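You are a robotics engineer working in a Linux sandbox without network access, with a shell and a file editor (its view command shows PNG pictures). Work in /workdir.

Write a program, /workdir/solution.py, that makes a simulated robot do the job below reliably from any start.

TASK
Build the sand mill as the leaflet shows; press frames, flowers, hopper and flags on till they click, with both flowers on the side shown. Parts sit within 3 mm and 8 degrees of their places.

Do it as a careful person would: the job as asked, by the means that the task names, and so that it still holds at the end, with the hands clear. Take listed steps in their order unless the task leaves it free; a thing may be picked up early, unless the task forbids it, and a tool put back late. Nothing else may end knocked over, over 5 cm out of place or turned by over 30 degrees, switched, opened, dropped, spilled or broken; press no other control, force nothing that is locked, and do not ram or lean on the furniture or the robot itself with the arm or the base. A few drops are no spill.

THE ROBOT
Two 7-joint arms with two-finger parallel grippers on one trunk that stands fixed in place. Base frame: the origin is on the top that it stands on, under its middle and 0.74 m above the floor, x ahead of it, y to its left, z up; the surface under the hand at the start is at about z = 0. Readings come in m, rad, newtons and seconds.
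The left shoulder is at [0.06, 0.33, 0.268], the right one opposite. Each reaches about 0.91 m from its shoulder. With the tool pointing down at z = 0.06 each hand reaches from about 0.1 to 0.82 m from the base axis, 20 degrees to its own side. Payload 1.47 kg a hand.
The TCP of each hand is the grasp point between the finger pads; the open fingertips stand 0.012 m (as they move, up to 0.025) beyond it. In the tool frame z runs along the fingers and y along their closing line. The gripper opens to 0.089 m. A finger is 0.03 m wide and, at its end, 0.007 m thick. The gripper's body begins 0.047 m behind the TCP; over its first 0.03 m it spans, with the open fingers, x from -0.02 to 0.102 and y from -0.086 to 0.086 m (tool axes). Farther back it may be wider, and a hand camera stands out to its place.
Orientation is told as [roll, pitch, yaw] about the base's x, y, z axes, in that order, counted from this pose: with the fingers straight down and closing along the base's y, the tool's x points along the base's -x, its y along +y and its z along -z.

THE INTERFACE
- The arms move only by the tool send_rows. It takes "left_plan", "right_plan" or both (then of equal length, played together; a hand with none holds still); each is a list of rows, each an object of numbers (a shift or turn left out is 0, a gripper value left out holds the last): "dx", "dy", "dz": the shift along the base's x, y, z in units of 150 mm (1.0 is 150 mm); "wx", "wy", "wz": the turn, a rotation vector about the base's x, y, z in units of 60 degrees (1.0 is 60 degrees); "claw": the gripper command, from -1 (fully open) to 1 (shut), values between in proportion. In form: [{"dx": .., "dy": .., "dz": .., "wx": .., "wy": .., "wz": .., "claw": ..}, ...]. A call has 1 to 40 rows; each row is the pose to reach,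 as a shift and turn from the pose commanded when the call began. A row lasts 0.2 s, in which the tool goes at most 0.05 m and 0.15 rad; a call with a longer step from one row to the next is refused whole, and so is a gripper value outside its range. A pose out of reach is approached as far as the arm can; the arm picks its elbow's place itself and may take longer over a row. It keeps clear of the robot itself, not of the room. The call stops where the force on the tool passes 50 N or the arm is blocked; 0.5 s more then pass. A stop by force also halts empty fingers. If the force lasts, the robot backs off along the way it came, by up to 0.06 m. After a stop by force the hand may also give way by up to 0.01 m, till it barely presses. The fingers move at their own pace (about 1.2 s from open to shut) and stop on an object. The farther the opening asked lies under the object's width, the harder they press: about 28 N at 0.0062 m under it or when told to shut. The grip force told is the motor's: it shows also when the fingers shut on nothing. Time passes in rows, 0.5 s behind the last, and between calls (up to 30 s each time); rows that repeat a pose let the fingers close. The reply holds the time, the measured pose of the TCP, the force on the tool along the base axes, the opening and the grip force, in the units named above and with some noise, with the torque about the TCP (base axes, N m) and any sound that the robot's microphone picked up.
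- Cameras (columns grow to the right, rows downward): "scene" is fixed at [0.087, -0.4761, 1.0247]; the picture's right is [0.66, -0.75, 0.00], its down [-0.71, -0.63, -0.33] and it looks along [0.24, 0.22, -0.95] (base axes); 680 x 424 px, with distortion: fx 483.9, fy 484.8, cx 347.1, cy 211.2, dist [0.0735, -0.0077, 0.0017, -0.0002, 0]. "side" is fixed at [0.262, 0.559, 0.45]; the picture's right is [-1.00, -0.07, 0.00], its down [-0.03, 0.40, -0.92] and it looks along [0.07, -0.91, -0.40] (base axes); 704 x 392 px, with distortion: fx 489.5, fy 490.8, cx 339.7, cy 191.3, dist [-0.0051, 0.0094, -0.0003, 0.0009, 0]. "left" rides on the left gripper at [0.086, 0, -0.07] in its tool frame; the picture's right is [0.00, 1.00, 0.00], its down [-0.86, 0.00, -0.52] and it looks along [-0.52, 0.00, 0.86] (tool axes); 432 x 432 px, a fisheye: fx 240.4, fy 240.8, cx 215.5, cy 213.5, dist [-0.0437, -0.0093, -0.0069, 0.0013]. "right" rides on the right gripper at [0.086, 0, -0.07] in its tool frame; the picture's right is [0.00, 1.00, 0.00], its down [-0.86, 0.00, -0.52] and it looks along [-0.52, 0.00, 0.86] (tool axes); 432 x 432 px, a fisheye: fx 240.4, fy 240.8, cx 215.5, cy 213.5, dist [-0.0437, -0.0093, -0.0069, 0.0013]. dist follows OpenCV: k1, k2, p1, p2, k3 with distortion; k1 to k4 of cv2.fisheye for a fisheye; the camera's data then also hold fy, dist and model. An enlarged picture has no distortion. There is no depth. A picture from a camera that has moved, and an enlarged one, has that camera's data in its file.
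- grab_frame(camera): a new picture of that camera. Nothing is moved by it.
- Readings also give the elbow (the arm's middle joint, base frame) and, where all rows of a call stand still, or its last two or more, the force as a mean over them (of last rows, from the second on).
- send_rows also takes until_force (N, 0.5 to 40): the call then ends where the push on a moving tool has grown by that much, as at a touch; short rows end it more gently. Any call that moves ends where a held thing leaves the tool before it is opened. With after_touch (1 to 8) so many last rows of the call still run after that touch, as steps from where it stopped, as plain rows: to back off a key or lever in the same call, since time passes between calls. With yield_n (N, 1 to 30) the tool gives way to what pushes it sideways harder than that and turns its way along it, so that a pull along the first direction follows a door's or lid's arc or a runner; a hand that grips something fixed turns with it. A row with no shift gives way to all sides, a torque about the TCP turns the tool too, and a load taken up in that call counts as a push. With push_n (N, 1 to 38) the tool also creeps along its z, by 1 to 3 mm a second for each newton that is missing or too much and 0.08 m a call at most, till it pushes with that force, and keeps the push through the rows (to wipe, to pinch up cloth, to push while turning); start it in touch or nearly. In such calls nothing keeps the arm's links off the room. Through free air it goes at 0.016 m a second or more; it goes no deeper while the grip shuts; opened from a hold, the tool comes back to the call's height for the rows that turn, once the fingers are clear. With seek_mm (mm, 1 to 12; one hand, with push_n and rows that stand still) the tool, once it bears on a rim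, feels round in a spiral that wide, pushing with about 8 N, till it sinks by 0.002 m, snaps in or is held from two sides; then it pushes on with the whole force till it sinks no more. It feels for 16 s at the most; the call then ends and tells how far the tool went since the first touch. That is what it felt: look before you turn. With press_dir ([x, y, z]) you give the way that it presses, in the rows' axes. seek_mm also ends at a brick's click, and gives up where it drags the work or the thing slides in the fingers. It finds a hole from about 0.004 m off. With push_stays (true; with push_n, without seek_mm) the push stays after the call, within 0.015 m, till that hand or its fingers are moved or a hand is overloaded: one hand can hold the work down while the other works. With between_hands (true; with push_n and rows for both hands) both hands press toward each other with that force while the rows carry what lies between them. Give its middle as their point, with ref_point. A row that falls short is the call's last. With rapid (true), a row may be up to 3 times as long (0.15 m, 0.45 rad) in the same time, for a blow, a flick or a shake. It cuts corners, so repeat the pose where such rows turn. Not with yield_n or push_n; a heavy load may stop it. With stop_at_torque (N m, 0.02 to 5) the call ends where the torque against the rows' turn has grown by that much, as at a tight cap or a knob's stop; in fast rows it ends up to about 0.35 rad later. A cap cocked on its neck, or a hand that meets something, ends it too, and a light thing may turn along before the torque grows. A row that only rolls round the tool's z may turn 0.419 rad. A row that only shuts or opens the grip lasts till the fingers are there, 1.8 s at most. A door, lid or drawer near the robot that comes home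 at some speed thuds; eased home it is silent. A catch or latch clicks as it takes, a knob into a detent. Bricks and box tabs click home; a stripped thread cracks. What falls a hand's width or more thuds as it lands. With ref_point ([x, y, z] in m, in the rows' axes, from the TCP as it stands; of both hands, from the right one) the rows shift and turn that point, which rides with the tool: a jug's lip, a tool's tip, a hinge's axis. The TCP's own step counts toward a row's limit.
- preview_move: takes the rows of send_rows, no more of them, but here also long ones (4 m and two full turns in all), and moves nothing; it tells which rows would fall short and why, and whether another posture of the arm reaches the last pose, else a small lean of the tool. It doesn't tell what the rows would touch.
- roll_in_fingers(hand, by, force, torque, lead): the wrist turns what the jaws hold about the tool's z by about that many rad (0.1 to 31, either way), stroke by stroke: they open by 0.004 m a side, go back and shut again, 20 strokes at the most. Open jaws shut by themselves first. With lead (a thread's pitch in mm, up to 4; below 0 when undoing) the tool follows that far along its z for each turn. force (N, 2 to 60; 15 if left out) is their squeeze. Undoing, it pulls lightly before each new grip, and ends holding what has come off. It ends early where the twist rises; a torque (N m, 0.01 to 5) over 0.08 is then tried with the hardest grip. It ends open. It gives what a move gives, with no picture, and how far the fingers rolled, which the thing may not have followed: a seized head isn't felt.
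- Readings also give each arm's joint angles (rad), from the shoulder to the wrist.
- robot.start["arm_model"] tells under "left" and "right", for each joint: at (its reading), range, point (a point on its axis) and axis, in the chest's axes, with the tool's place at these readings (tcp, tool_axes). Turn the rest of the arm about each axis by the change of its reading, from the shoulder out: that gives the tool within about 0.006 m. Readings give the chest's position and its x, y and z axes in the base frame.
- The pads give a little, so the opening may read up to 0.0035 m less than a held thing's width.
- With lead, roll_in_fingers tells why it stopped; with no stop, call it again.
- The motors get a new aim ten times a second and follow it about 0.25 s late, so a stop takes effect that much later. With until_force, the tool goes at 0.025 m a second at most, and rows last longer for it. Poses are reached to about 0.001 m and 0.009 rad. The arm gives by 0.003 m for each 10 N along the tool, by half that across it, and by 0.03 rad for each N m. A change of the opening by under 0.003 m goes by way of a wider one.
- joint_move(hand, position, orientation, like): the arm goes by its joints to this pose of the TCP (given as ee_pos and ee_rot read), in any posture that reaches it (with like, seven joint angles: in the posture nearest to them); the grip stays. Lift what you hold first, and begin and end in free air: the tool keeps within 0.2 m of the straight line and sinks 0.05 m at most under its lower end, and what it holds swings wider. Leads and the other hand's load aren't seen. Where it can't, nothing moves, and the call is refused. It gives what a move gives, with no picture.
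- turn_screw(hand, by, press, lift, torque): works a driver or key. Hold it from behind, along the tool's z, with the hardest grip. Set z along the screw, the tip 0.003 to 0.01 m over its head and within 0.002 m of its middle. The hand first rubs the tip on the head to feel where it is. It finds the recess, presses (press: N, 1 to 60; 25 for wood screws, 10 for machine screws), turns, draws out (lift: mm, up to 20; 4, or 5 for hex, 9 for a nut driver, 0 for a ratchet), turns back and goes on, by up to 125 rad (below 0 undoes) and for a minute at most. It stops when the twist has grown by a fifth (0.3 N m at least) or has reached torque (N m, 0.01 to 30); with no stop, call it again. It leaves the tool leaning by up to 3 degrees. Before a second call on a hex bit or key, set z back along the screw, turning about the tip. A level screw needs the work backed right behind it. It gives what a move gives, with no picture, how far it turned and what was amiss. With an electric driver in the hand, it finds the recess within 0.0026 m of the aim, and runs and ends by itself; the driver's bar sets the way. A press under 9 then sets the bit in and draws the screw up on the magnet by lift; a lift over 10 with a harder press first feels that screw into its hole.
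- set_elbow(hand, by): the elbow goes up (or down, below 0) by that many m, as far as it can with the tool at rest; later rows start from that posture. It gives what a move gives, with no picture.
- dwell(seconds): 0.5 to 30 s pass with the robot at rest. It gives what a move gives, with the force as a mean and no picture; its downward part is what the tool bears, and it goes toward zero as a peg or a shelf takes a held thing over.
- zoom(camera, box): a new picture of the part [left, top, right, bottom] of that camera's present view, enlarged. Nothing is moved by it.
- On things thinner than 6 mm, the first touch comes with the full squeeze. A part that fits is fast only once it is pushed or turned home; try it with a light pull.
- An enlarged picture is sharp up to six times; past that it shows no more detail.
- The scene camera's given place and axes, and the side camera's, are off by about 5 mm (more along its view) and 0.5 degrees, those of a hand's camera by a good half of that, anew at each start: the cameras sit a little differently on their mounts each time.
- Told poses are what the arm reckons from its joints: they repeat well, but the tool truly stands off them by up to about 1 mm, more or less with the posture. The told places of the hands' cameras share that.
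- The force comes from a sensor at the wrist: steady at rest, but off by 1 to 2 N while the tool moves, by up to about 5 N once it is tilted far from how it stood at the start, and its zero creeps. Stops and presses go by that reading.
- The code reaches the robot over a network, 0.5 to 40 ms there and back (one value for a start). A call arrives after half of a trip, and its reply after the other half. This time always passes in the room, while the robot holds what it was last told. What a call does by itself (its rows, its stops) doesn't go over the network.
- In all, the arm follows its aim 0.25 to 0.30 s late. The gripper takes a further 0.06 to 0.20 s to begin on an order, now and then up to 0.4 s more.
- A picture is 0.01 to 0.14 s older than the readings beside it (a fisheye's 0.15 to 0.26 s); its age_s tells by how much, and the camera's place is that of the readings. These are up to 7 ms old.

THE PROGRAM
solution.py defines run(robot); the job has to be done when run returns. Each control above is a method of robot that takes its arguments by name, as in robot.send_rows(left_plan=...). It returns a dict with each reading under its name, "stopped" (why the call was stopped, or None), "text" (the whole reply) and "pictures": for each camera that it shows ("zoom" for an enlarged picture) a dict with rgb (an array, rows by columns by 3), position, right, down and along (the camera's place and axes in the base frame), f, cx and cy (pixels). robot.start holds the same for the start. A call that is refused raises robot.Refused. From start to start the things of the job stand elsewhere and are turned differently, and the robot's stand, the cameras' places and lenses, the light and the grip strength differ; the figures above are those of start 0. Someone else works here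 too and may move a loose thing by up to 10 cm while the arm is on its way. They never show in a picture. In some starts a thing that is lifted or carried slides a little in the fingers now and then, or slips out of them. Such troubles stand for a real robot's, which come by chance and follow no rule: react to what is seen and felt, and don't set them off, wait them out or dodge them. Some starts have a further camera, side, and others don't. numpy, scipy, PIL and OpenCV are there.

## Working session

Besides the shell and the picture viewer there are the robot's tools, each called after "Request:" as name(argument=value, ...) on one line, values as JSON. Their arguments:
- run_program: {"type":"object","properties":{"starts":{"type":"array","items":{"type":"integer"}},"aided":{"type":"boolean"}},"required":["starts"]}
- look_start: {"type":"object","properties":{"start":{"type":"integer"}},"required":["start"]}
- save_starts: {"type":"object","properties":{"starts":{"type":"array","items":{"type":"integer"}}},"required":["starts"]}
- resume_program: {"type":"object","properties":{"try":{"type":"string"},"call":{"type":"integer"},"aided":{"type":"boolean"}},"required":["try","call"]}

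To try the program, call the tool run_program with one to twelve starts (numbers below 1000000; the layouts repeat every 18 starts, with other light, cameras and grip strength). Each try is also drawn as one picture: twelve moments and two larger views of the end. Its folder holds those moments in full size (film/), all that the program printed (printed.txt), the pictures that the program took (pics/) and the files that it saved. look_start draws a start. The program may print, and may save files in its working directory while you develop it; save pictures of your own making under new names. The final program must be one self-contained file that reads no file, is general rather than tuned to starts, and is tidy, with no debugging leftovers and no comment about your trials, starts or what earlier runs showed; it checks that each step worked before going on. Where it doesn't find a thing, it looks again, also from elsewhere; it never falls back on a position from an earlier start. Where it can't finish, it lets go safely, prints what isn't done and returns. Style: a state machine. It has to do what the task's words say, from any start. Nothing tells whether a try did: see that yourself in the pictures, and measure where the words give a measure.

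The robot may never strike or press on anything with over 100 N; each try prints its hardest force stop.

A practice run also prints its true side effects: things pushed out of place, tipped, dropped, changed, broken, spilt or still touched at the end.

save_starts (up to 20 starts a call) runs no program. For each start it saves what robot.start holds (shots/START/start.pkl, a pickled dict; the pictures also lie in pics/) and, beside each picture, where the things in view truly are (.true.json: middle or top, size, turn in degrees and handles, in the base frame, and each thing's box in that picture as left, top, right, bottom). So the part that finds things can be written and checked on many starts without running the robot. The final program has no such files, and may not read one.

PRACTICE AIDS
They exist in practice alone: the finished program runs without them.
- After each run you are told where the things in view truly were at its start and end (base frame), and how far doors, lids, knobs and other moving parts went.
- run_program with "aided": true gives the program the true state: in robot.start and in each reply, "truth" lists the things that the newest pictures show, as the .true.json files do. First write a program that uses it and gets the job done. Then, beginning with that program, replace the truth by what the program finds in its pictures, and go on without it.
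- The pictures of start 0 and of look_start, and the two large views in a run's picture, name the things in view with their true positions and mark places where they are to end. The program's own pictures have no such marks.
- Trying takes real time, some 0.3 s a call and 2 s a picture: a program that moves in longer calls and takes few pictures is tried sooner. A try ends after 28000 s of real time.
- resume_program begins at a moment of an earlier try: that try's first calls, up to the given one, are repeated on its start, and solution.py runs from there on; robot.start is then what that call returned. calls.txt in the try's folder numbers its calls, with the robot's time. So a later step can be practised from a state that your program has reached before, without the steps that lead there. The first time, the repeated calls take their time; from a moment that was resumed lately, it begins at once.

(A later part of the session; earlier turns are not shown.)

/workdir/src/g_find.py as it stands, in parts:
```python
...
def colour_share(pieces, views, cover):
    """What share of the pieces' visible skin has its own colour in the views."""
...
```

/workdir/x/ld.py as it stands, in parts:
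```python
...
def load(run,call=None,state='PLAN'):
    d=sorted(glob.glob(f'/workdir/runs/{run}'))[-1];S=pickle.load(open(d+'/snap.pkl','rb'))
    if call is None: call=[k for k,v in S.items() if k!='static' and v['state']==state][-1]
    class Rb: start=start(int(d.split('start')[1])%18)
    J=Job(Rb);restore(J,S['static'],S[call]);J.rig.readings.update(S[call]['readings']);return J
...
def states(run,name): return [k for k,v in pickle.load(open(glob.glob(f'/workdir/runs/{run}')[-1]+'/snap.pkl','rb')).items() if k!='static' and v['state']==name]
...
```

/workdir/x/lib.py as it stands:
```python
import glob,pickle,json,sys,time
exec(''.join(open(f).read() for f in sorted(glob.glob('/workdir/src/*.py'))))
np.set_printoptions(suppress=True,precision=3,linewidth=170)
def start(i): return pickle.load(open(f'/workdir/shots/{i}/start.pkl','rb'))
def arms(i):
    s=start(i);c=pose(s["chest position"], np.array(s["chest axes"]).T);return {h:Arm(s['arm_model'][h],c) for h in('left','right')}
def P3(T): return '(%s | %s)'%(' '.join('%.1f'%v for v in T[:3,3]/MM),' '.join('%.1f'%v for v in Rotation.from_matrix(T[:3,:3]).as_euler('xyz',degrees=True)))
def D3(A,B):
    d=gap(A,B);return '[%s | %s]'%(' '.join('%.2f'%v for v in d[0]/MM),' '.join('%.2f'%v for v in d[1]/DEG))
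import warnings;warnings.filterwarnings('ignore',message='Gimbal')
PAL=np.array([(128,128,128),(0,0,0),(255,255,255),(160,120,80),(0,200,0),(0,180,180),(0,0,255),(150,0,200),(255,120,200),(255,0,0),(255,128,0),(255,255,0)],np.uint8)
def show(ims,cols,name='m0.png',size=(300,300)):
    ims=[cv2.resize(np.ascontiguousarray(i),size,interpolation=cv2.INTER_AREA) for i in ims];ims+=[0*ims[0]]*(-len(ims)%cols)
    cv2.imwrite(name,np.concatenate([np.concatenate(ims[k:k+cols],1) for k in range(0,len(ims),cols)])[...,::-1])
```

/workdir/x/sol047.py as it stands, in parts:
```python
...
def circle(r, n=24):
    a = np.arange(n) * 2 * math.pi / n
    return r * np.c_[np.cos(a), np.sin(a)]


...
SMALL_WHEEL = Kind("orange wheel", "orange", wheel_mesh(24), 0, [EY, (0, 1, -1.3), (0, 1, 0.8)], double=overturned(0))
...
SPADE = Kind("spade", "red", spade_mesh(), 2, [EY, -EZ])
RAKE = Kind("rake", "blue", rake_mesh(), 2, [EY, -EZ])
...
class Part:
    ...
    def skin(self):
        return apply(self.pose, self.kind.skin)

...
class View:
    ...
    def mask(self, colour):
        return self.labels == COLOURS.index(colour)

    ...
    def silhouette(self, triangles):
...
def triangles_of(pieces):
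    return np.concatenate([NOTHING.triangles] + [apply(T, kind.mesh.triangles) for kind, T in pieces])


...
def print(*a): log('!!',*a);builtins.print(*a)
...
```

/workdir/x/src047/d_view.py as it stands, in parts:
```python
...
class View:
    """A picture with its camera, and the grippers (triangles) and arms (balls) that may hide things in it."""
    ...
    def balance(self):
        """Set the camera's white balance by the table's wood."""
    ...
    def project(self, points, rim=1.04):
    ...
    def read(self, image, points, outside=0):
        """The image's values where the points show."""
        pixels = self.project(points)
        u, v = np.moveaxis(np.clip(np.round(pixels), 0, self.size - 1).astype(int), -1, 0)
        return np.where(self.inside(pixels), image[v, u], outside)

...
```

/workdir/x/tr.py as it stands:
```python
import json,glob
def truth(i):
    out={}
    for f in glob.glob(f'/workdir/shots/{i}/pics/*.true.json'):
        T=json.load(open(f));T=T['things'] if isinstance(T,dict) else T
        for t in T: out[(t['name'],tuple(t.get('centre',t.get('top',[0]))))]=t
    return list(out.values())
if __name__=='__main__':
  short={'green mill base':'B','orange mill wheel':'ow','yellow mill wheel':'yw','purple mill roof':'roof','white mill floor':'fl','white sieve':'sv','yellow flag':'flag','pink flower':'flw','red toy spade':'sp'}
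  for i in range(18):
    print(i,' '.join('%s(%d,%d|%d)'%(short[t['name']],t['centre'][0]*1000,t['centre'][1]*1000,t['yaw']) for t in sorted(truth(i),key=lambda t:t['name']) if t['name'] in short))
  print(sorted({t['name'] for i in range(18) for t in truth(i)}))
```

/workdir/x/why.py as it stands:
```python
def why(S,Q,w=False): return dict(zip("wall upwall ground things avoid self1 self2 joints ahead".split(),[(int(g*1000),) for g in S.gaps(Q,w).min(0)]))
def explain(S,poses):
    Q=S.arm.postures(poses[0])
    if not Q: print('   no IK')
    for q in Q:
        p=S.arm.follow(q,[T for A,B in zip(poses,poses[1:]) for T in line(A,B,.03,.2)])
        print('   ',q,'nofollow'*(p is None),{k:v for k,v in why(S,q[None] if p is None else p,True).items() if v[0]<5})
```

```bash
cd /workdir && cat x/fs.py; grep -n 'CAM\|FIND \(spade\|rake\|floor\)' runs/047_start113/out.txt | cut -c1-420 | head -24
```

```text
# re-run the finder on a run's first survey and compare with the truth
exec(open('/workdir/x/ld.py').read());exec(open('/workdir/x/tr.py').read().split('if __name__')[0])
for run in sys.argv[1:]:
    J=load(run,states(run,'PLAN')[0]);W=J.world;i=int(run.split('start')[1])%18;t=time.time()
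    V=[]
    for h,pic,tri,balls in pickle.load(open(f'runs/{run}/sv.pkl','rb')):
        v=View(pic,J.hands[h=='right'].camera,tri.astype(float),balls);v.h=h;v.wide=pic.get('model')=='fisheye';V.append(v)
    wide=[v for v in V if v.wide];zs=V[V.index(wide[-1])+2:]
    def cv(P):
        c=P.mean(0);o=[]
        for h in('left','right'):
            a=[(norm(np.cross(v.pose[:3,2],c-v.eye)),k) for k,v in enumerate(zs) if v.h==h]
            if a and min(a)[0]<.02: o.append(zs[min(a)[1]])
        return o
    region=(VOLUME[...,2]<.11)&(W.wall_gaps(VOLUME)>0)&(VOLUME[...,0]>W.low[0])&(VOLUME[...,1]<.55)
    for hand in J.hands: region&=np.linalg.norm((VOLUME-hand.arm.shoulder)[...,:2],axis=-1)>.07
    F=Finder(wide,region,cv);out=[]
    for k in KIT:
        for _ in range(k.count):
            DEBUG.clear();p=F.find(k)
            if not p: print(run,'MISSING',k.name,DEBUG);continue
            ts=[t_ for t_ in truth(i) if all(w in t_['name'] for w in k.name.split())]
            if not ts: continue
            tt=min(ts,key=lambda t:norm(p.middle-t['centre']));e=(p.middle-tt['centre'])*1000;tilt=math.acos(np.clip(p.pose[2,2],-1,1))/DEG
            out.append('%s %.1f'%(k.name[:4],norm(e)))
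            if norm(e)>3 or 3<tilt and k not in(FLAG,BIG_WHEEL,SMALL_WHEEL): print('  ',k.name,e.round(1),P3(p.pose),DEBUG)
    print(run,*out,'%.0fs'%(time.time()-t),flush=True)
13:  CAM left (0.4 3.1 5.3 | -0.0 0.1 -0.1)
14:  CAM right (-1.9 -4.4 5.4 | 0.0 0.3 0.2)
16:  FIND floor (377.3 569.7 49.1 | -97.1 -10.0 95.4) [[(96, 0.45, 1303), (84, 0.45, 1192), (80, 0.39, 1042), (164, 0.29, 1386), (14, 0.26, 1609)], [(96, 0.45, 1304), (84, 0.45, 1200)], (0.8, 0.81), [(11, 0.37, 1459), (166, 0.41, 1247), (16, 0.38, 1460), (113, 0.3, 1244), (90, 0.3, 1327)], [(23, 0.37, 1397), (156, 0.4, 1176)], (0.73, 0.74), [(94, 0.29, 1008), (98, 0.33, 746), (90, 0.27, 1053), (32, 0.28, 1379), (144,
27:  FIND spade None [[(2, 0.25, 624), (1, 0.24, 662), (68, 0.38, 548)], [(70, 0.37, 528)], (0.62, 0.55), [(1, 0.17, 650), (1, 0.2, 650), (1, 0.18, 650), (127, 0.22, 605)], [(2, 0.21, 650)], (0.61, 0.42), [(91, 0.47, 662), (88, 0.47, 645), (95, 0.48, 628), (0, 0.23, 537)], [(98, 0.5, 633)], (0.5, 0.46)]
28:  FIND rake None [[(0, 0.13, 555), (111, 0.25, 735), (75, 0.28, 815)], [(76, 0.3, 773)], (0.43, 0.31), [(0, 0.33, 644), (0, 0.48, 530), (58, 0.28, 622)], [(0, 0.49, 538)], (0.4, 0.12)]
45:  CAM left (0.6 3.3 5.6 | 0.0 0.0 -0.0)
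46:  CAM right (-2.3 -4.7 5.6 | -0.1 0.5 0.1)
48:  FIND floor (420.4 -46.8 0.0 | -0.0 0.0 -120.0) [[(179, 0.75, 1660), (172, 0.48, 1749), (179, 0.73, 1660), (6, 0.37, 1967), (90, 0.28, 1782), (179, 0.73, 1660)], [(179, 0.73, 1660), (0, 0.72, 1960)], (0.87, 0.91)]
59:  FIND spade None [[(1, 0.18, 623), (1, 0.19, 635), (0, 0.18, 619), (99, 0.18, 560)], [(0, 0.19, 635)], (0.49, 0.4)]
60:  FIND rake None []
78:  CAM left (0.7 3.5 5.1 | 0.1 -0.0 -0.0)
79:  CAM right (-2.4 -4.8 5.7 | -0.1 0.5 0.1)
81:  FIND floor None [[(19, 0.39, 1470), (167, 0.44, 1314), (99, 0.33, 1228), (179, 0.4, 1295), (90, 0.33, 1245)], [(90, 0.33, 1241), (89, 0.31, 1470)], (0.64, 0.52), [(31, 0.33, 633), (77, 0.31, 737), (105, 0.49, 149), (141, 0.41, 588)], [(138, 0.41, 567), (41, 0.36, 651)], (0.63, 0.58), [(25, 0.16, 1634), (97, 0.15, 1561), (153, 0.18, 1319)], [(154, 0.24, 1396), (31, 0.2, 1697)], (0.63, 0.64)]
92:  FIND spade (389.6 -312.2 4.0 | -0.3 1.0 91.4) [[(1, 0.44, 557), (1, 0.28, 525), (2, 0.28, 546), (69, 0.27, 555)], [(1, 0.67, 576)], (0.63, 0.58)]
93:  FIND rake None []
111:  CAM left (0.5 3.0 5.4 | 0.0 0.0 -0.0)
112:  CAM right (-2.5 -4.9 5.7 | -0.1 0.6 0.1)
114:  FIND floor (421.2 -46.5 -0.0 | -0.0 -0.0 60.0) [[(179, 0.75, 1749), (0, 0.74, 2108), (0, 0.74, 2108), (89, 0.31, 1453), (0, 0.74, 2045), (0, 0.74, 2045)], [(0, 0.74, 2045), (179, 0.78, 1812), (179, 0.75, 1749)], (0.94, 0.94)]
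125:  FIND spade (389.1 -311.1 4.0 | 0.1 0.6 91.6) [[(0, 0.65, 627), (3, 0.54, 623), (0, 0.65, 627), (125, 0.3, 598)], [(0, 0.65, 627)], (0.74, 0.65)]
126:  FIND rake (389.8 -374.6 4.0 | -1.8 -0.5 98.6) [[(3, 0.5, 772), (2, 0.53, 770), (27, 0.3, 800), (94, 0.24, 794)], [(1, 0.54, 769)], (0.65, 0.6)]
622:  FIND spade (389.2 -313.2 3.9 | 0.3 -0.2 89.9) [[(0, 0.65, 540)], [(84, 0.32, 268), (82, 0.18, 302), (88, 0.29, 241), (0, 0.32, 264)], [(0, 0.31, 278)], (0.69, 0.67), [(0, 0.6, 628), (0, 0.62, 627), (0, 0.47, 629), (61, 0.18, 623)], [(0, 0.61, 627)], (0.61, 0.66)]
623:  FIND rake (375.1 -259.9 3.7 | -90.0 0.0 83.7) [[(91, 0.7, 1094), (91, 0.7, 1096), (95, 0.29, 1094), (6, 0.26, 1080), (90, 0.68, 1102), (90, 0.68, 1102), (89, 0.28, 1100)], [(90, 0.68, 1102)], (0.74, 0.74)]
```

```bash
cd /workdir && export OMP_NUM_THREADS=1 && cat src/d_view.py && cat > x/t9.py <<'E'
exec(open('/workdir/x/ld.py').read())
run=sys.argv[1];J=load(run,states(run,'PLAN')[0]);W=J.world;V=[]
for h,pic,tri,balls in pickle.load(open(f'runs/{run}/sv.pkl','rb')):
    v=View(pic,J.hands[h=='right'].camera,tri.astype(float),balls);v.h=h;v.wide=pic.get('model')=='fisheye';V.append(v)
wide=[v for v in V if v.wide][:8];ims=[];im2=[]
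P=[p for p in W.loose if p.kind in(SPADE,RAKE)];c=np.mean([p.middle for p in P],0)
for v in wide:
    v.balance();u=v.project(c[None])[0]
    if not np.isfinite(u).all(): u=np.array([216,216.])
    u=np.clip(u,45,386).astype(int);s=np.s_[u[1]-45:u[1]+45,u[0]-45:u[0]+45]
    ims.append(cv2.resize(v.rgb[s],(360,360),interpolation=cv2.INTER_NEAREST));a=cv2.resize(PAL[v.labels][s],(360,360),interpolation=cv2.INTER_NEAREST)
    for p in P:
        for w in v.project(p.skin[::25]):
            if np.isfinite(w).all(): cv2.circle(a,tuple(((w-u+45.5)*4).astype(int).tolist()),1,(0,255,0),-1)
    im2.append(a)
show(ims[:4]+im2[:4]+ims[4:]+im2[4:],4,size=(300,300))
E
python3 x/t9.py 047_start113
```

```text
# ---------------------------------------------------------------------------
# Pictures, and fitting the parts' edges to them
# ---------------------------------------------------------------------------

HUES = {  # from, to (degrees) and least saturation
    "wood": (18, 42, 0.26), "green": (100, 150, 0.25), "teal": (152, 200, 0.27), "blue": (204, 246, 0.27),
    "purple": (252, 296, 0.22), "pink": (312, 347, 0.3), "red": (347, 374, 0.42),
    "orange": (14, 31, 0.66), "yellow": (39, 64, 0.6)}
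SHADES = {"white": "other", "blue": "teal", "pink": "red"}   # what some colours turn into out of the light
COLOURS = ["other", "dark", "white"] + list(HUES)
WOOD = np.array([159.0, 125.0, 86.0])


class Camera:
    """What is learnt about a camera: how it sits off its told place, and its white balance."""

    sigma = (3, 3, 3, 0.35, 0.35, 0.35)

    def __init__(self):
        self.error = np.eye(4)
        self.gains = np.ones(3)

    def nudge(self, change):
        self.error = self.error @ change


class View:
    """A picture with its camera, and the grippers (triangles) and arms (balls) that may hide things in it."""

    def __init__(self, picture, camera, triangles=NOTHING.triangles, balls=np.zeros((0, 4))):
        self.camera, self.triangles, self.balls = camera, triangles, balls
        axes = np.c_[picture["right"], picture["down"], picture["along"]]
        self.told = pose(picture["position"], Rotation.from_matrix(axes).as_matrix())
        self.sigma = (0.3, 0.3, 0.3, 0.06, 0.06, 0.06)
        self.focal = np.array([picture["f"], picture.get("fy", picture["f"])])
        self.centre = np.array([picture["cx"], picture["cy"]])
        self.model, self.dist = picture.get("model"), picture.get("dist")
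        self.rgb = np.asarray(picture["rgb"])
        self.smooth = cv2.GaussianBlur(np.sqrt(self.rgb.astype(np.float32) * 255), (0, 0), 0.8)
        self.size = np.array(self.rgb.shape[1::-1])
        self.gains, self._labels = camera.gains, None

    def copy(self):
        view = copy.copy(self)
        view._labels = self.labels
        return view

    def nudge(self, change):
        self.told = self.told @ change

    @property
    def pose(self):
        return self.told @ self.camera.error

    @property
    def eye(self):
        return self.pose[:3, 3]

    @property
    def labels(self):
        """For each pixel, its index in COLOURS."""
        if self._labels is None:
            rgb = cv2.GaussianBlur(self.rgb.astype(np.float32), (0, 0), 0.7) * np.float32(self.gains / 255)
            h, s, v = cv2.split(cv2.cvtColor(rgb, cv2.COLOR_RGB2HSV))
            labels = np.zeros(h.shape, np.uint8)
            for name, (low, high, least) in HUES.items():
                labels[((h - low) % 360 < high - low) & (s > least)] = COLOURS.index(name)
            beige = (h > 15) & (h < 60) & (s * (1 - h / 60) < 0.13) & (s < 0.4)
            labels[beige] = COLOURS.index("other")
            labels[(s < 0.2 + 0.06 * beige) & (v > 0.55)] = COLOURS.index("white")
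            labels[(h > 43) & (h < 64) & (s > 0.4)] = COLOURS.index("yellow")
            labels[(v < 0.07) | ((v < 0.3) & (s * v < 0.07))] = COLOURS.index("dark")
            self._labels = labels
        return self._labels

    def balance(self):
        """Set the camera's white balance by the table's wood."""
        pixels = self.project(lattice(np.arange(0, 0.42, 0.008), np.arange(-0.46, 0.7, 0.008), [0]))
        u, v = pixels[self.inside(pixels)].astype(int).T
        rgb = cv2.GaussianBlur(self.rgb, (0, 0), 1)[v, u] + 1.0
        tints = rgb / rgb.sum(1, keepdims=True)
        wood = rgb[np.linalg.norm(tints - (0.445, 0.335, 0.22), axis=1) < 0.085]
        if len(wood) > 200:
            self.gains, self._labels = WOOD / np.median(wood, 0), None
            self.camera.gains = self.gains

    def mask(self, colour):
        return self.labels == COLOURS.index(colour)

    def project(self, points, rim=1.04):
        x, y, z = np.moveaxis(apply(inv(self.pose), points), -1, 0)
        if self.model == "fisheye":
            r = np.hypot(x, y) + 1e-12
            angle = np.minimum(np.arctan2(r, z), 1.4)
            scale = angle * np.polyval([*self.dist[::-1], 1], angle ** 2) / r
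            scale = np.where(angle < rim, scale, 100 / r)
            x, y = x * scale, y * scale
        else:
            x, y = x / np.maximum(z, 1e-3), y / np.maximum(z, 1e-3)
            if self.dist is not None:
                k1, k2, p1, p2, k3 = self.dist
                r2 = np.minimum(x * x + y * y, 1.5)
                scale = np.polyval([k3, k2, k1, 1], r2) + 2 * (p1 * y + p2 * x)
                x, y = x * scale + p2 * r2, y * scale + p1 * r2
        return np.stack([x, y], -1) * self.focal + self.centre

    def inside(self, pixels, border=0):
        return ((pixels >= border) & (pixels <= self.size - 1 - border)).all(-1)

    def read(self, image, points, outside=0):
        """The image's values where the points show."""
        pixels = self.project(points)
        u, v = np.moveaxis(np.clip(np.round(pixels), 0, self.size - 1).astype(int), -1, 0)
        return np.where(self.inside(pixels), image[v, u], outside)

    def shows(self, points, triangles=NOTHING.triangles):
        """Which points lie in the picture, hidden neither by the robot nor by the triangles."""
        eye = self.eye
        rays, centres = points - eye, self.balls[:, :3] - eye
        share = np.clip(rays @ centres.T / (rays ** 2).sum(1)[:, None], 0, 1)
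        clear = (np.linalg.norm(share[..., None] * rays[:, None] - centres, axis=2) > self.balls[:, 3]).all(1)
        clear &= self.inside(self.project(points), 4)
        clear[clear] = ~hidden(points[clear], eye, np.concatenate([triangles, self.triangles]))
        return clear

    def silhouette(self, triangles):
        a, b, c = np.moveaxis(triangles - self.eye, 1, 0)
        corners = self.project(triangles[(np.cross(b, a) * c).sum(1) > 0])
        image = np.zeros(self.rgb.shape[:2], np.uint8)
        for t in np.round(corners[(np.abs(corners) < 4000).all((1, 2))] * 16).astype(np.int32):
            cv2.fillConvexPoly(image, t, 1, shift=4)
        return image


class Matches:
    """The visible edge points of some parts in a view, and the picture's edges across each."""

    def __init__(self, view, body, cover, reach):
        eye = view.eye
        rows = []
        for kind, T in body.pieces:
            points, ways = apply(T, kind.edge_points), kind.edge_ways @ T[:3, :3].T
            a, b = np.einsum("nkj,nj->kn", ways[:, 1:], unit(eye - points))
            outline = a * b < 0
            crease = ((ways[:, 1] * ways[:, 2]).sum(1) < 0.6) & (np.maximum(a, b) > 0.1)
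            colour = np.full(len(points), COLOURS.index(kind.colour))
            rows.append(np.c_[points, ways[:, 0], ways[:, 1] + ways[:, 2], outline, colour][outline | crease])
        rows = np.concatenate(rows)
        rows = rows[view.shows(rows[:, :3], cover)]
        self.points = rows[:, :3]
        if len(rows):
            self._search(view, rows[:, 3:6], rows[:, 6:9], rows[:, 9:10] > 0, rows[:, 10:], reach)

    def _search(self, view, tangents, outwards, outline, colour, reach):
        pixels = view.project(self.points)
        slopes = np.stack([view.project(self.points + 1e-5 * a) - pixels for a in np.eye(3)], 2) / 1e-5
        along = unit(np.einsum("nij,nj->ni", slopes, tangents))
        across = along[:, ::-1] * [-1, 1]
        across[np.einsum("ni,nij,nj->n", across, slopes, outwards) < 0] *= -1
        self.slopes = np.einsum("ni,nij->nj", across, slopes)
        self.scale = np.linalg.norm(self.slopes, axis=1)
        span = int(np.clip(2.5 * reach * np.median(self.scale), 4, 40))
        steps = np.arange(-span - 2, span + 3)
        grid = (pixels[:, None] + across[:, None] * steps[:, None]).astype(np.float32)
        profile = sum(cv2.remap(view.smooth, grid + np.float32(side * along[:, None]), None, cv2.INTER_CUBIC,
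                                borderMode=cv2.BORDER_REPLICATE) for side in (-1.5, 0, 1.5)) / 3
        change = np.linalg.norm(profile[:, 2:] - profile[:, :-2], axis=2)
        before, here, after = change[:, :-2], change[:, 1:-1], change[:, 2:]
        peak = (here > before) & (here >= after) & (here > 5)
        labels = cv2.remap(view.labels, grid, None, cv2.INTER_NEAREST)
        own = (labels == colour) | (labels == COLOURS.index("red")) & (colour == COLOURS.index("pink"))
        own |= (profile[..., :2].min(2) > 240) & (colour == COLOURS.index("yellow"))
        inner, outer = own[:, :-4] | own[:, 1:-3], own[:, 4:]
        fitting = np.where(outline, inner * (1 - 0.55 * outer), 0.7 * (inner | outer))
        self.offsets = steps[2:-2] + peak * 0.5 * (before - after) / np.minimum(before - 2 * here + after, -1e-6)
        self.weights = peak * here / (here + 15) * np.maximum(fitting, 0.12)

    def pull(self, guess, reach):
        """Where the nearest edges lie (pixels across), how sure each is, and its weight in a fit."""
        width = np.maximum(0.75, reach * self.scale)
        near = self.weights * np.exp(-0.5 * ((self.offsets - guess[:, None]) / width[:, None]) ** 2)
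        total = near.sum(1) + 1e-9
        sure = total / (total + 0.08)
        return (near * self.offsets).sum(1) / total, sure, sure / width ** 2 / max(6, len(sure) / 40)

    def jacobian(self, frame):
        """Pixels across for each shift and turn of the points in that frame."""
        R = frame[:3, :3]
        return np.c_[self.slopes @ R, np.cross(self.points - frame[:3, 3], self.slopes) @ R]


class Body:
    """Pieces (kind, pose) that move as one in a fit.

    sigma tells how far they may be off (mm and degrees) along and about the axes of the frame.
    After a fit, score is the share of their visible edge that the pictures confirm.
    """

    def __init__(self, pieces, sigma, frame=None, only_in=None):
        self.pieces, self.sigma, self.only_in = list(pieces), sigma, only_in
        kind, T = self.pieces[0]
        self.frame = pose(apply(T, kind.middle)) if frame is None else frame
        self.score, self.points = 0.0, 0

    @property
    def pose(self):
        return self.pieces[0][1]

    def nudge(self, change):
        motion = self.frame @ change @ inv(self.frame)
        self.pieces = [(kind, motion @ T) for kind, T in self.pieces]
        self.frame = self.frame @ change


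def triangles_of(pieces):
    return np.concatenate([NOTHING.triangles] + [apply(T, kind.mesh.triangles) for kind, T in pieces])


def fit(bodies, views, others=(), reach=2.5 * MM, cameras=()):
    """Move the bodies (and the cameras' mounts, if given) till their edges lie on those of the views.

    The other pieces only hide things.
    """
    views = {view: view.copy() for view in views}
    pairs = [(body, views[view]) for body in bodies for view in views if body.only_in in (None, view)]
    unknowns = [*bodies, *views.values(), *cameras]
    column = {id(thing): slice(6 * i, 6 * i + 6) for i, thing in enumerate(unknowns)}
    sigma = np.maximum([thing.sigma for thing in unknowns], 1e-3) * np.repeat([MM, DEG], 3)
    stiffness, state = sigma.ravel() ** -2.0, np.zeros(sigma.size)
    for width in np.geomspace(reach, 0.25 * MM, 2 + int(math.log2(reach / (0.25 * MM)))):
        cover = triangles_of([piece for body in bodies for piece in body.pieces] + list(others))
        terms = []
        for body, view in pairs:
            matches = Matches(view, body, cover, width)
            if len(matches.points):
                J = np.zeros((len(matches.points), sigma.size))
                J[:, column[id(body)]] = matches.jacobian(body.frame)
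                for thing in (view, view.camera):
                    if id(thing) in column:
                        J[:, column[id(thing)]] = -matches.jacobian(view.pose)
                terms.append((body, matches, J))
        step = np.zeros(sigma.size)
        for _ in range(8):
            normal, target = np.diag(stiffness), -stiffness * state
            for _, matches, J in terms:
                offsets, _, weights = matches.pull(J @ step, width)
                normal += J.T @ (J * weights[:, None])
                target += J.T @ (weights * offsets)
            step = np.linalg.solve(normal, target)
        state += step
        for thing, change in zip(unknowns, step.reshape(-1, 6)):
            thing.nudge(pose(change[:3]) @ turn(change[3:]))
    for body in bodies:
        sure = np.concatenate([[]] + [m.pull(J @ step, width)[1] for b, m, J in terms if b is body])
        body.score, body.points = sure.sum() / (len(sure) + 4), len(sure)
```

View /workdir/m0.png

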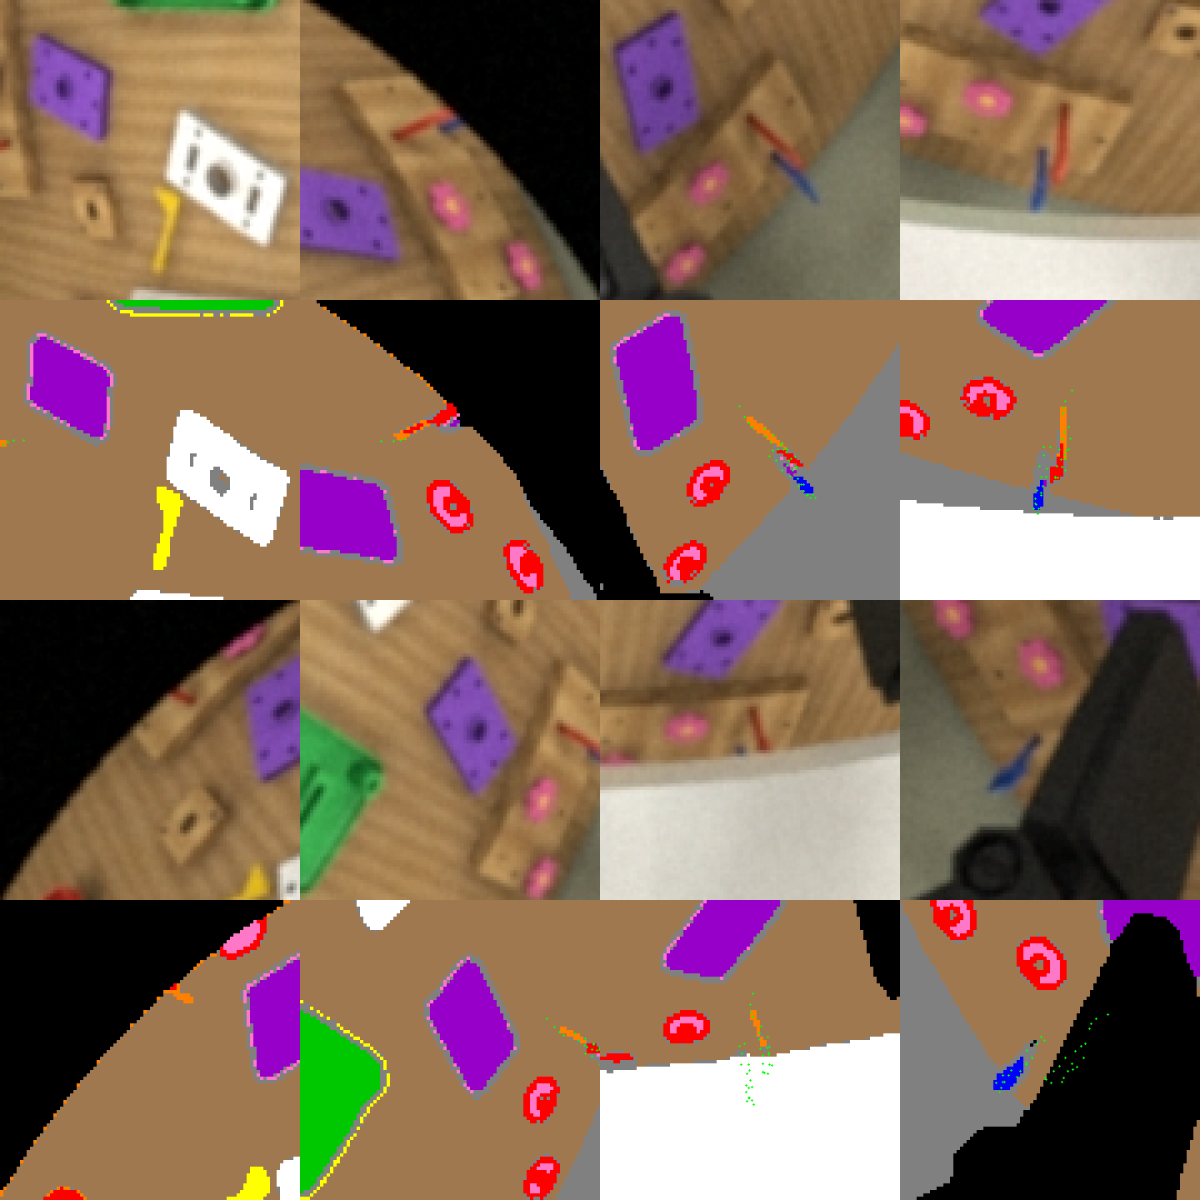

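```bash
cd /workdir && export OMP_NUM_THREADS=1 && cat > x/t9.py <<'E'
exec(open('/workdir/x/ld.py').read())
for d in sorted(glob.glob('runs/04[47]_start*')):
    run=d[5:]
    try: J=load(run,states(run,'PLAN')[0]);L=pickle.load(open(f'runs/{run}/sv.pkl','rb'))
    except Exception: continue
    W=J.world;wide=[View(pic,J.hands[h=='right'].camera,tri.astype(float),balls) for h,pic,tri,balls in L if pic.get('model')=='fisheye'][:8];o=[]
    for v in wide: v.balance()
    for k in (SPADE,SMALL_WHEEL):
        p=next(p for p in W.loose if p.kind is k);H=[];n=0
        for v in wide:
            h=cv2.cvtColor(cv2.GaussianBlur(v.rgb.astype(np.float32),(0,0),.7)*np.float32(v.gains/255),cv2.COLOR_RGB2HSV)[...,0];s=v.silhouette(triangles_of([p.piece]))>0
            H+=list(h[s&v.mask('orange')]);n+=(s&v.mask('red')).sum()
        o.append('%s red %d orange %d %s'%(k.name[:5],n,len(H),np.percentile(H or [0],[5,50,90]).round()))
    print(run,*o,*['%.2f'%colour_share([p.piece],wide,triangles_of([p.piece])) for p in W.loose if p.kind in(SPADE,RAKE)])
E
python3 x/t9.py
```

```text
044_start100 spade red 265 orange 191 [14. 16. 20.] orang red 0 orange 2857 [21. 24. 25.] 0.62 0.40
044_start102 spade red 304 orange 176 [14. 17. 22.] orang red 0 orange 3254 [21. 24. 25.] 0.49 0.52
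044_start103 spade red 319 orange 168 [14. 17. 22.] orang red 0 orange 3627 [21. 24. 25.] 0.62 0.37
044_start104 spade red 309 orange 163 [14. 16. 19.] orang red 5 orange 2862 [20. 23. 25.] 0.51 0.47
044_start105 spade red 321 orange 182 [14. 16. 21.] orang red 0 orange 3320 [21. 24. 25.] 0.51 0.38
044_start91 spade red 483 orange 117 [14. 17. 21.] orang red 8 orange 3249 [20. 24. 25.] 0.66 0.60
044_start92 spade red 312 orange 158 [14. 16. 20.] orang red 0 orange 2809 [21. 23. 25.] 0.56 0.53
044_start93 spade red 305 orange 110 [14. 16. 21.] orang red 0 orange 3209 [21. 24. 25.] 0.52 0.41
044_start94 spade red 385 orange 120 [14. 17. 21.] orang red 0 orange 3686 [20. 24. 25.] 0.59 0.44
044_start95 spade red 555 orange 113 [14. 16. 20.] orang red 1 orange 3121 [21. 24. 25.] 0.66 0.53
044_start97 spade red 342 orange 189 [14. 17. 21.] orang red 9 orange 3144 [20. 23. 25.] 0.59 0.45
044_start99 spade red 386 orange 127 [14. 16. 20.] orang red 0 orange 3195 [21. 23. 25.] 0.58 0.55
047_start108 spade red 328 orange 162 [14. 17. 22.] orang red 14 orange 3074 [21. 24. 25.] 0.50 0.28
047_start109 spade red 458 orange 115 [14. 16. 20.] orang red 6 orange 3207 [21. 23. 25.] 0.56 0.36
047_start110 spade red 381 orange 127 [14. 16. 22.] orang red 3 orange 2997 [20. 23. 25.] 0.65 0.53
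047_start113 spade red 46 orange 96 [15. 17. 21.] orang red 1 orange 3978 [20. 23. 25.] 0.20 0.25
047_start114 spade red 395 orange 127 [14. 16. 21.] orang red 0 orange 3252 [21. 23. 25.] 0.67 0.50
047_start116 spade red 304 orange 154 [14. 16. 21.] orang red 27 orange 2862 [21. 23. 25.] 0.49 0.42
047_start118 spade red 293 orange 179 [14. 16. 20.] orang red 0 orange 2845 [20. 23. 25.] 0.60 0.39
047_start119 spade red 331 orange 156 [14. 16. 21.] orang red 0 orange 3231 [21. 24. 25.] 0.55 0.44
047_start121 spade red 322 orange 149 [14. 16. 20.] orang red 0 orange 3700 [21. 23. 25.] 0.59 0.36
047_start122 spade red 198 orange 234 [14. 16. 21.] orang red 18 orange 2761 [21. 23. 25.] 0.40 0.28
047_start124 spade red 367 orange 151 [14. 16. 20.] orang red 0 orange 3285 [21. 24. 25.] 0.61 0.45
047_start125 spade red 341 orange 114 [14. 16. 21.] orang red 2 orange 2973 [21. 24. 25.] 0.60 0.42
```

```bash
cd /workdir && sed -n '484,496p;752,860p' runs/047_start121/out.txt | grep -v 'joint_move\|grab_frame' | cut -c1-200
```

```text
   #487 t=704.0 cpu 0.0 send_rows  left (317.0 -291.7 134.6 | 0.6 70.2 86.8) F[-0.5, 1.1, -0.9] w0.0/16 right (312.9 -421.7 142.9 | -36.4 78.2 -128.4) F[1.6, -2.8, -2.0] w36.3/28
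   #488 t=705.2 cpu 0.0 send_rows  left (317.0 -291.5 134.9 | 0.6 70.2 86.8) F[-0.3, 2.2, -0.8] w0.0/16 right (313.0 -420.3 142.8 | -36.3 78.2 -128.4) F[1.6, -3.9, -1.9] w36.3/28
   #489 t=706.3 cpu 0.0 send_rows  left (316.6 -290.7 134.8 | 0.6 70.1 87.0) F[-0.1, 3.6, -1.4] w0.0/16 right (313.0 -419.5 142.7 | -36.1 78.1 -128.2) F[1.7, -5.5, -2.0] w36.3/28
   #490 t=707.5 cpu 0.0 send_rows  left (316.6 -290.5 134.8 | 0.6 70.1 86.9) F[-0.3, 1.3, -1.1] w0.0/16 right (313.0 -419.8 142.6 | -36.4 78.2 -128.4) F[1.6, -3.3, -2.1] w36.3/28
   #491 t=708.9 cpu 0.0 send_rows  right (313.0 -419.8 142.6 | -36.4 78.2 -128.5) F[1.7, -2.4, -2.1] w52.3/0
   #492 t=710.0 cpu 0.0 send_rows  right (312.9 -430.0 144.3 | -36.5 78.2 -128.5) F[1.8, -2.0, -1.8] w52.3/0
   #493 t=711.5 cpu 0.0 send_rows  right (311.2 -479.1 152.6 | -36.3 78.2 -128.4) F[1.7, -1.9, -1.8] w52.3/0
   #494 t=713.3 cpu 0.0 send_rows  left (322.4 -237.0 154.9 | 0.5 70.2 86.8) F[-0.5, 0.4, -1.2] w0.0/16
== 494 INSPECT clicks 3
  fit49 flower s 0.12 c 0.01 n 214 v2 (319.4 -395.5 136.9 | 87.1 30.6 -3.9) moved [3.4 -0.7 -1.7 | -2.5 0.7 1.2]
  fit49 orange wheel s 0.44 c 0.62 n 17 v2 (317.5 -357.9 138.6 | -90.0 12.7 176.8) moved [-0.9 -1.0 -0.0 | 0.0 -0.0 0.4]
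!! INSPECT: the flower is not where it was expected
== 497 RECOVER clicks 3
== 754 PICK_UP clicks 6 flag right seat 15 HO (175.5 -694.7 5.6 | -113.4 85.6 97.3) lean 1 cost 0.5
   #755 t=1134.6 cpu 3.2 send_rows  right (321.2 -396.8 317.1 | 0.1 -0.4 176.4) F[2.3, -1.0, -0.7] w20.7/0
  fit75 flag s 0.80 c 0.96 n 168 v2 (175.0 -695.8 5.7 | -100.4 80.6 110.3) moved [-0.5 -1.0 -0.0 | 2.0 1.2 0.2]
   #760 t=1140.0 cpu 0.7 send_rows  right (151.0 -709.2 66.6 | -0.1 -2.0 30.7) F[1.9, -0.7, -0.6] w20.7/0
   #761 t=1143.3 cpu 0.0 send_rows until_force=4 right (152.1 -708.9 26.0 | -0.1 -2.0 30.7) F[1.7, -1.2, -0.5] w20.7/0
   #762 t=1144.9 cpu 0.0 send_rows  right (152.0 -708.9 26.2 | 0.1 -1.8 30.6) F[1.7, -1.3, -0.6] w6.2/27
   #763 t=1146.4 cpu 0.0 send_rows  right (152.0 -709.4 51.8 | 0.1 -1.8 30.6) F[2.1, -1.3, -0.5] w6.2/27
   #764 t=1147.4 cpu 0.0 send_rows  right (152.2 -708.9 71.9 | 0.1 -1.8 30.6) F[1.9, -1.2, -0.8] w6.2/27
== 764 HAND_OVER clicks 6
   #765 t=1149.4 cpu 0.7 send_rows  left (298.4 -259.0 251.3 | 40.2 0.0 176.7) F[-0.4, 1.1, -0.3] w18.7/0
   #772 t=1177.6 cpu 0.0 send_rows  left (335.1 -32.1 302.7 | -32.2 7.8 24.9) F[-0.1, 1.2, -0.4] w18.7/0
  fit76 flag s 0.65 c 0.83 n 200 v2 (380.5 -81.8 200.2 | -18.1 34.1 124.7) moved [0.2 -1.3 0.4 | -2.8 0.8 3.5]
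   #776 t=1179.9 cpu 0.5 send_rows  left (334.9 -33.8 296.2 | -34.5 9.8 28.0) F[0.1, 1.0, -0.5] w18.7/0
   #777 t=1183.2 cpu 0.0 send_rows until_force=4 left (340.4 -57.0 264.3 | -34.5 9.8 28.0) F[-0.1, 1.1, -0.5] w18.7/0
   #778 t=1184.8 cpu 0.0 send_rows  left (340.2 -56.8 263.8 | -34.4 9.8 28.0) F[-1.1, 2.4, -0.4] w6.2/27
   #779 t=1186.2 cpu 0.0 send_rows  right (376.7 -87.0 232.9 | 20.1 52.3 -24.8) F[2.3, -2.1, -1.8] w20.7/0
   #780 t=1187.3 cpu 0.0 send_rows  right (381.7 -93.7 238.8 | 20.2 52.3 -24.8) F[2.6, -2.3, -1.9] w20.7/0
   #781 t=1190.3 cpu 0.0 send_rows  right (423.7 -142.6 284.5 | 20.1 52.3 -24.8) F[2.4, -2.3, -1.9] w20.7/0
== 781 INSERT clicks 6
   #786 t=1205.5 cpu 0.0 send_rows  left (314.2 -313.4 284.6 | 0.5 30.1 176.7) F[-0.2, 0.9, 0.4] w6.2/27
  fit77 flag s 0.51 c 0.59 n 153 v2 (323.2 -311.6 203.6 | 2.6 1.2 -92.9) moved [2.7 2.1 -2.1 | 1.3 -2.6 0.5]
  fit77 roof s 0.72 c 0.91 n 833 v2 (316.2 -354.5 169.9 | -0.0 0.0 87.0) moved [-1.6 0.4 0.2 | -0.0 -0.0 0.3]
  HOLD (-33.1 -3.0 74.7 | 152.5 -1.8 90.3)
   #790 t=1209.9 cpu 2.2 send_rows  left (313.3 -312.9 276.9 | 2.2 27.6 177.6) F[-0.2, 1.0, -0.2] w6.2/28
  fit78 flag s 0.51 c 0.46 n 157 v2 (318.9 -312.2 194.9 | 1.2 0.9 -91.5) moved [0.6 1.0 -0.0 | 1.0 -1.1 1.4]
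  fit78 roof s 0.70 c 0.91 n 809 v2 (316.2 -354.0 169.9 | 0.0 0.0 87.0) moved [0.0 0.5 0.0 | -0.0 0.0 0.0]
!! INSERT: the flag is not where it was expected
== 793 RECOVER clicks 6
   #794 t=1215.0 cpu 2.7 send_rows  left (313.7 -312.5 314.7 | 0.5 30.0 176.7) F[-0.3, 0.9, -0.3] w6.2/27
== 794 INSERT clicks 6
   #796 t=1218.3 cpu 0.5 send_rows  left (315.3 -313.5 287.4 | 1.8 27.4 176.7) F[-0.2, 1.1, 0.0] w6.2/27
  fit79 flag s 0.52 c 0.62 n 142 v2 (320.5 -312.4 205.4 | 0.7 0.9 -92.9) moved [0.4 0.9 0.1 | 0.7 -0.9 0.6]
  fit79 roof s 0.71 c 0.91 n 847 v2 (316.1 -354.1 169.8 | -0.0 0.0 87.0) moved [-1.7 0.8 0.1 | -0.0 -0.0 0.3]
  HOLD (-32.7 -3.9 74.7 | 153.4 -2.7 90.1)
   #800 t=1222.8 cpu 2.2 send_rows  left (313.9 -312.7 275.6 | 2.8 26.8 177.2) F[-0.4, 1.0, 0.1] w6.2/28
  fit80 flag s 0.53 c 0.46 n 147 v2 (318.7 -311.8 194.1 | 0.7 0.9 -92.4) moved [0.2 0.6 -0.0 | 0.8 -0.5 0.5]
  fit80 roof s 0.69 c 0.91 n 803 v2 (316.1 -353.9 169.9 | 0.0 0.0 87.0) moved [0.0 0.2 0.1 | -0.0 0.0 0.1]
!! INSERT: the flag is not where it was expected
== 803 RECOVER clicks 6
   #804 t=1228.2 cpu 2.8 send_rows  left (314.9 -313.2 316.5 | 1.8 27.2 177.1) F[0.1, 1.0, -0.1] w6.2/28
== 804 SURVEY clicks 6
  FIND orange wheel None [[(70, 0.2, 66), (32, 0.23, 129), (92, 0.21, 334), (126, 0.15, 202)], [(70, 0.19, 65), (109, 0.26, 99)], (0.44, 0.42), [(26, 0.4, 221), (42, 0.48, 167), (140, 0.5, 172), (94, 
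  FIND spade (361.0 -296.7 4.0 | -0.6 0.7 83.7) [[(0, 0.51, 442), (79, 0.31, 291), (0, 0.5, 442)], [(0, 0.51, 442)], (0.75, 0.72)]
== 844 INSERT clicks 6
   #850 t=1300.2 cpu 0.0 send_rows  left (315.7 -313.3 287.3 | 2.8 26.5 176.9) F[0.0, 1.1, -0.2] w6.2/28
  fit81 flag s 0.51 c 0.51 n 130 v2 (319.4 -312.9 205.5 | 0.2 0.4 -93.5) moved [-0.3 0.4 -0.2 | 0.4 -0.3 -0.2]
  fit81 roof s 0.70 c 0.94 n 784 v2 (316.0 -354.0 169.8 | 0.0 -0.0 87.0) moved [-1.7 0.8 0.1 | 0.0 0.0 0.4]
!! INSERT: the flag is not where it was expected
== 853 RECOVER clicks 6
   #854 t=1305.5 cpu 2.9 send_rows  left (315.9 -313.0 317.0 | 2.7 26.5 176.8) F[-0.2, 0.9, -0.4] w6.2/28
== 854 PUT_DOWN clicks 6
   #860 t=1321.6 cpu 0.0 send_rows until_force=3 left (217.6 -104.8 61.5 | -54.4 49.1 129.2) F[-0.1, 0.8, 0.5] w6.2/27 stopped in row 23 (left hand): the force on the tool changed by as much as was as
   #861 t=1323.0 cpu 0.0 send_rows  left (217.6 -104.7 61.5 | -54.4 49.1 129.2) F[-0.2, 0.7, 0.2] w18.7/0
   #862 t=1324.1 cpu 0.0 send_rows  left (208.8 -106.6 65.5 | -54.4 49.1 129.2) F[0.0, 0.7, 0.0] w18.7/0
   #863 t=1325.7 cpu 0.0 send_rows  left (162.2 -115.3 85.1 | -54.3 49.1 129.2) F[0.0, 0.7, -0.2] w18.7/0
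  fit82 flag s 0.09 c 0.01 n 226 v2 (283.8 -63.4 5.7 | 91.5 4.3 -64.7) moved [-1.9 6.0 0.1 | -23.9 -11.9 -3.2]
!! PUT_DOWN: the flag is not where it was expected
== 866 RECOVER clicks 6
== 866 SURVEY clicks 6
```

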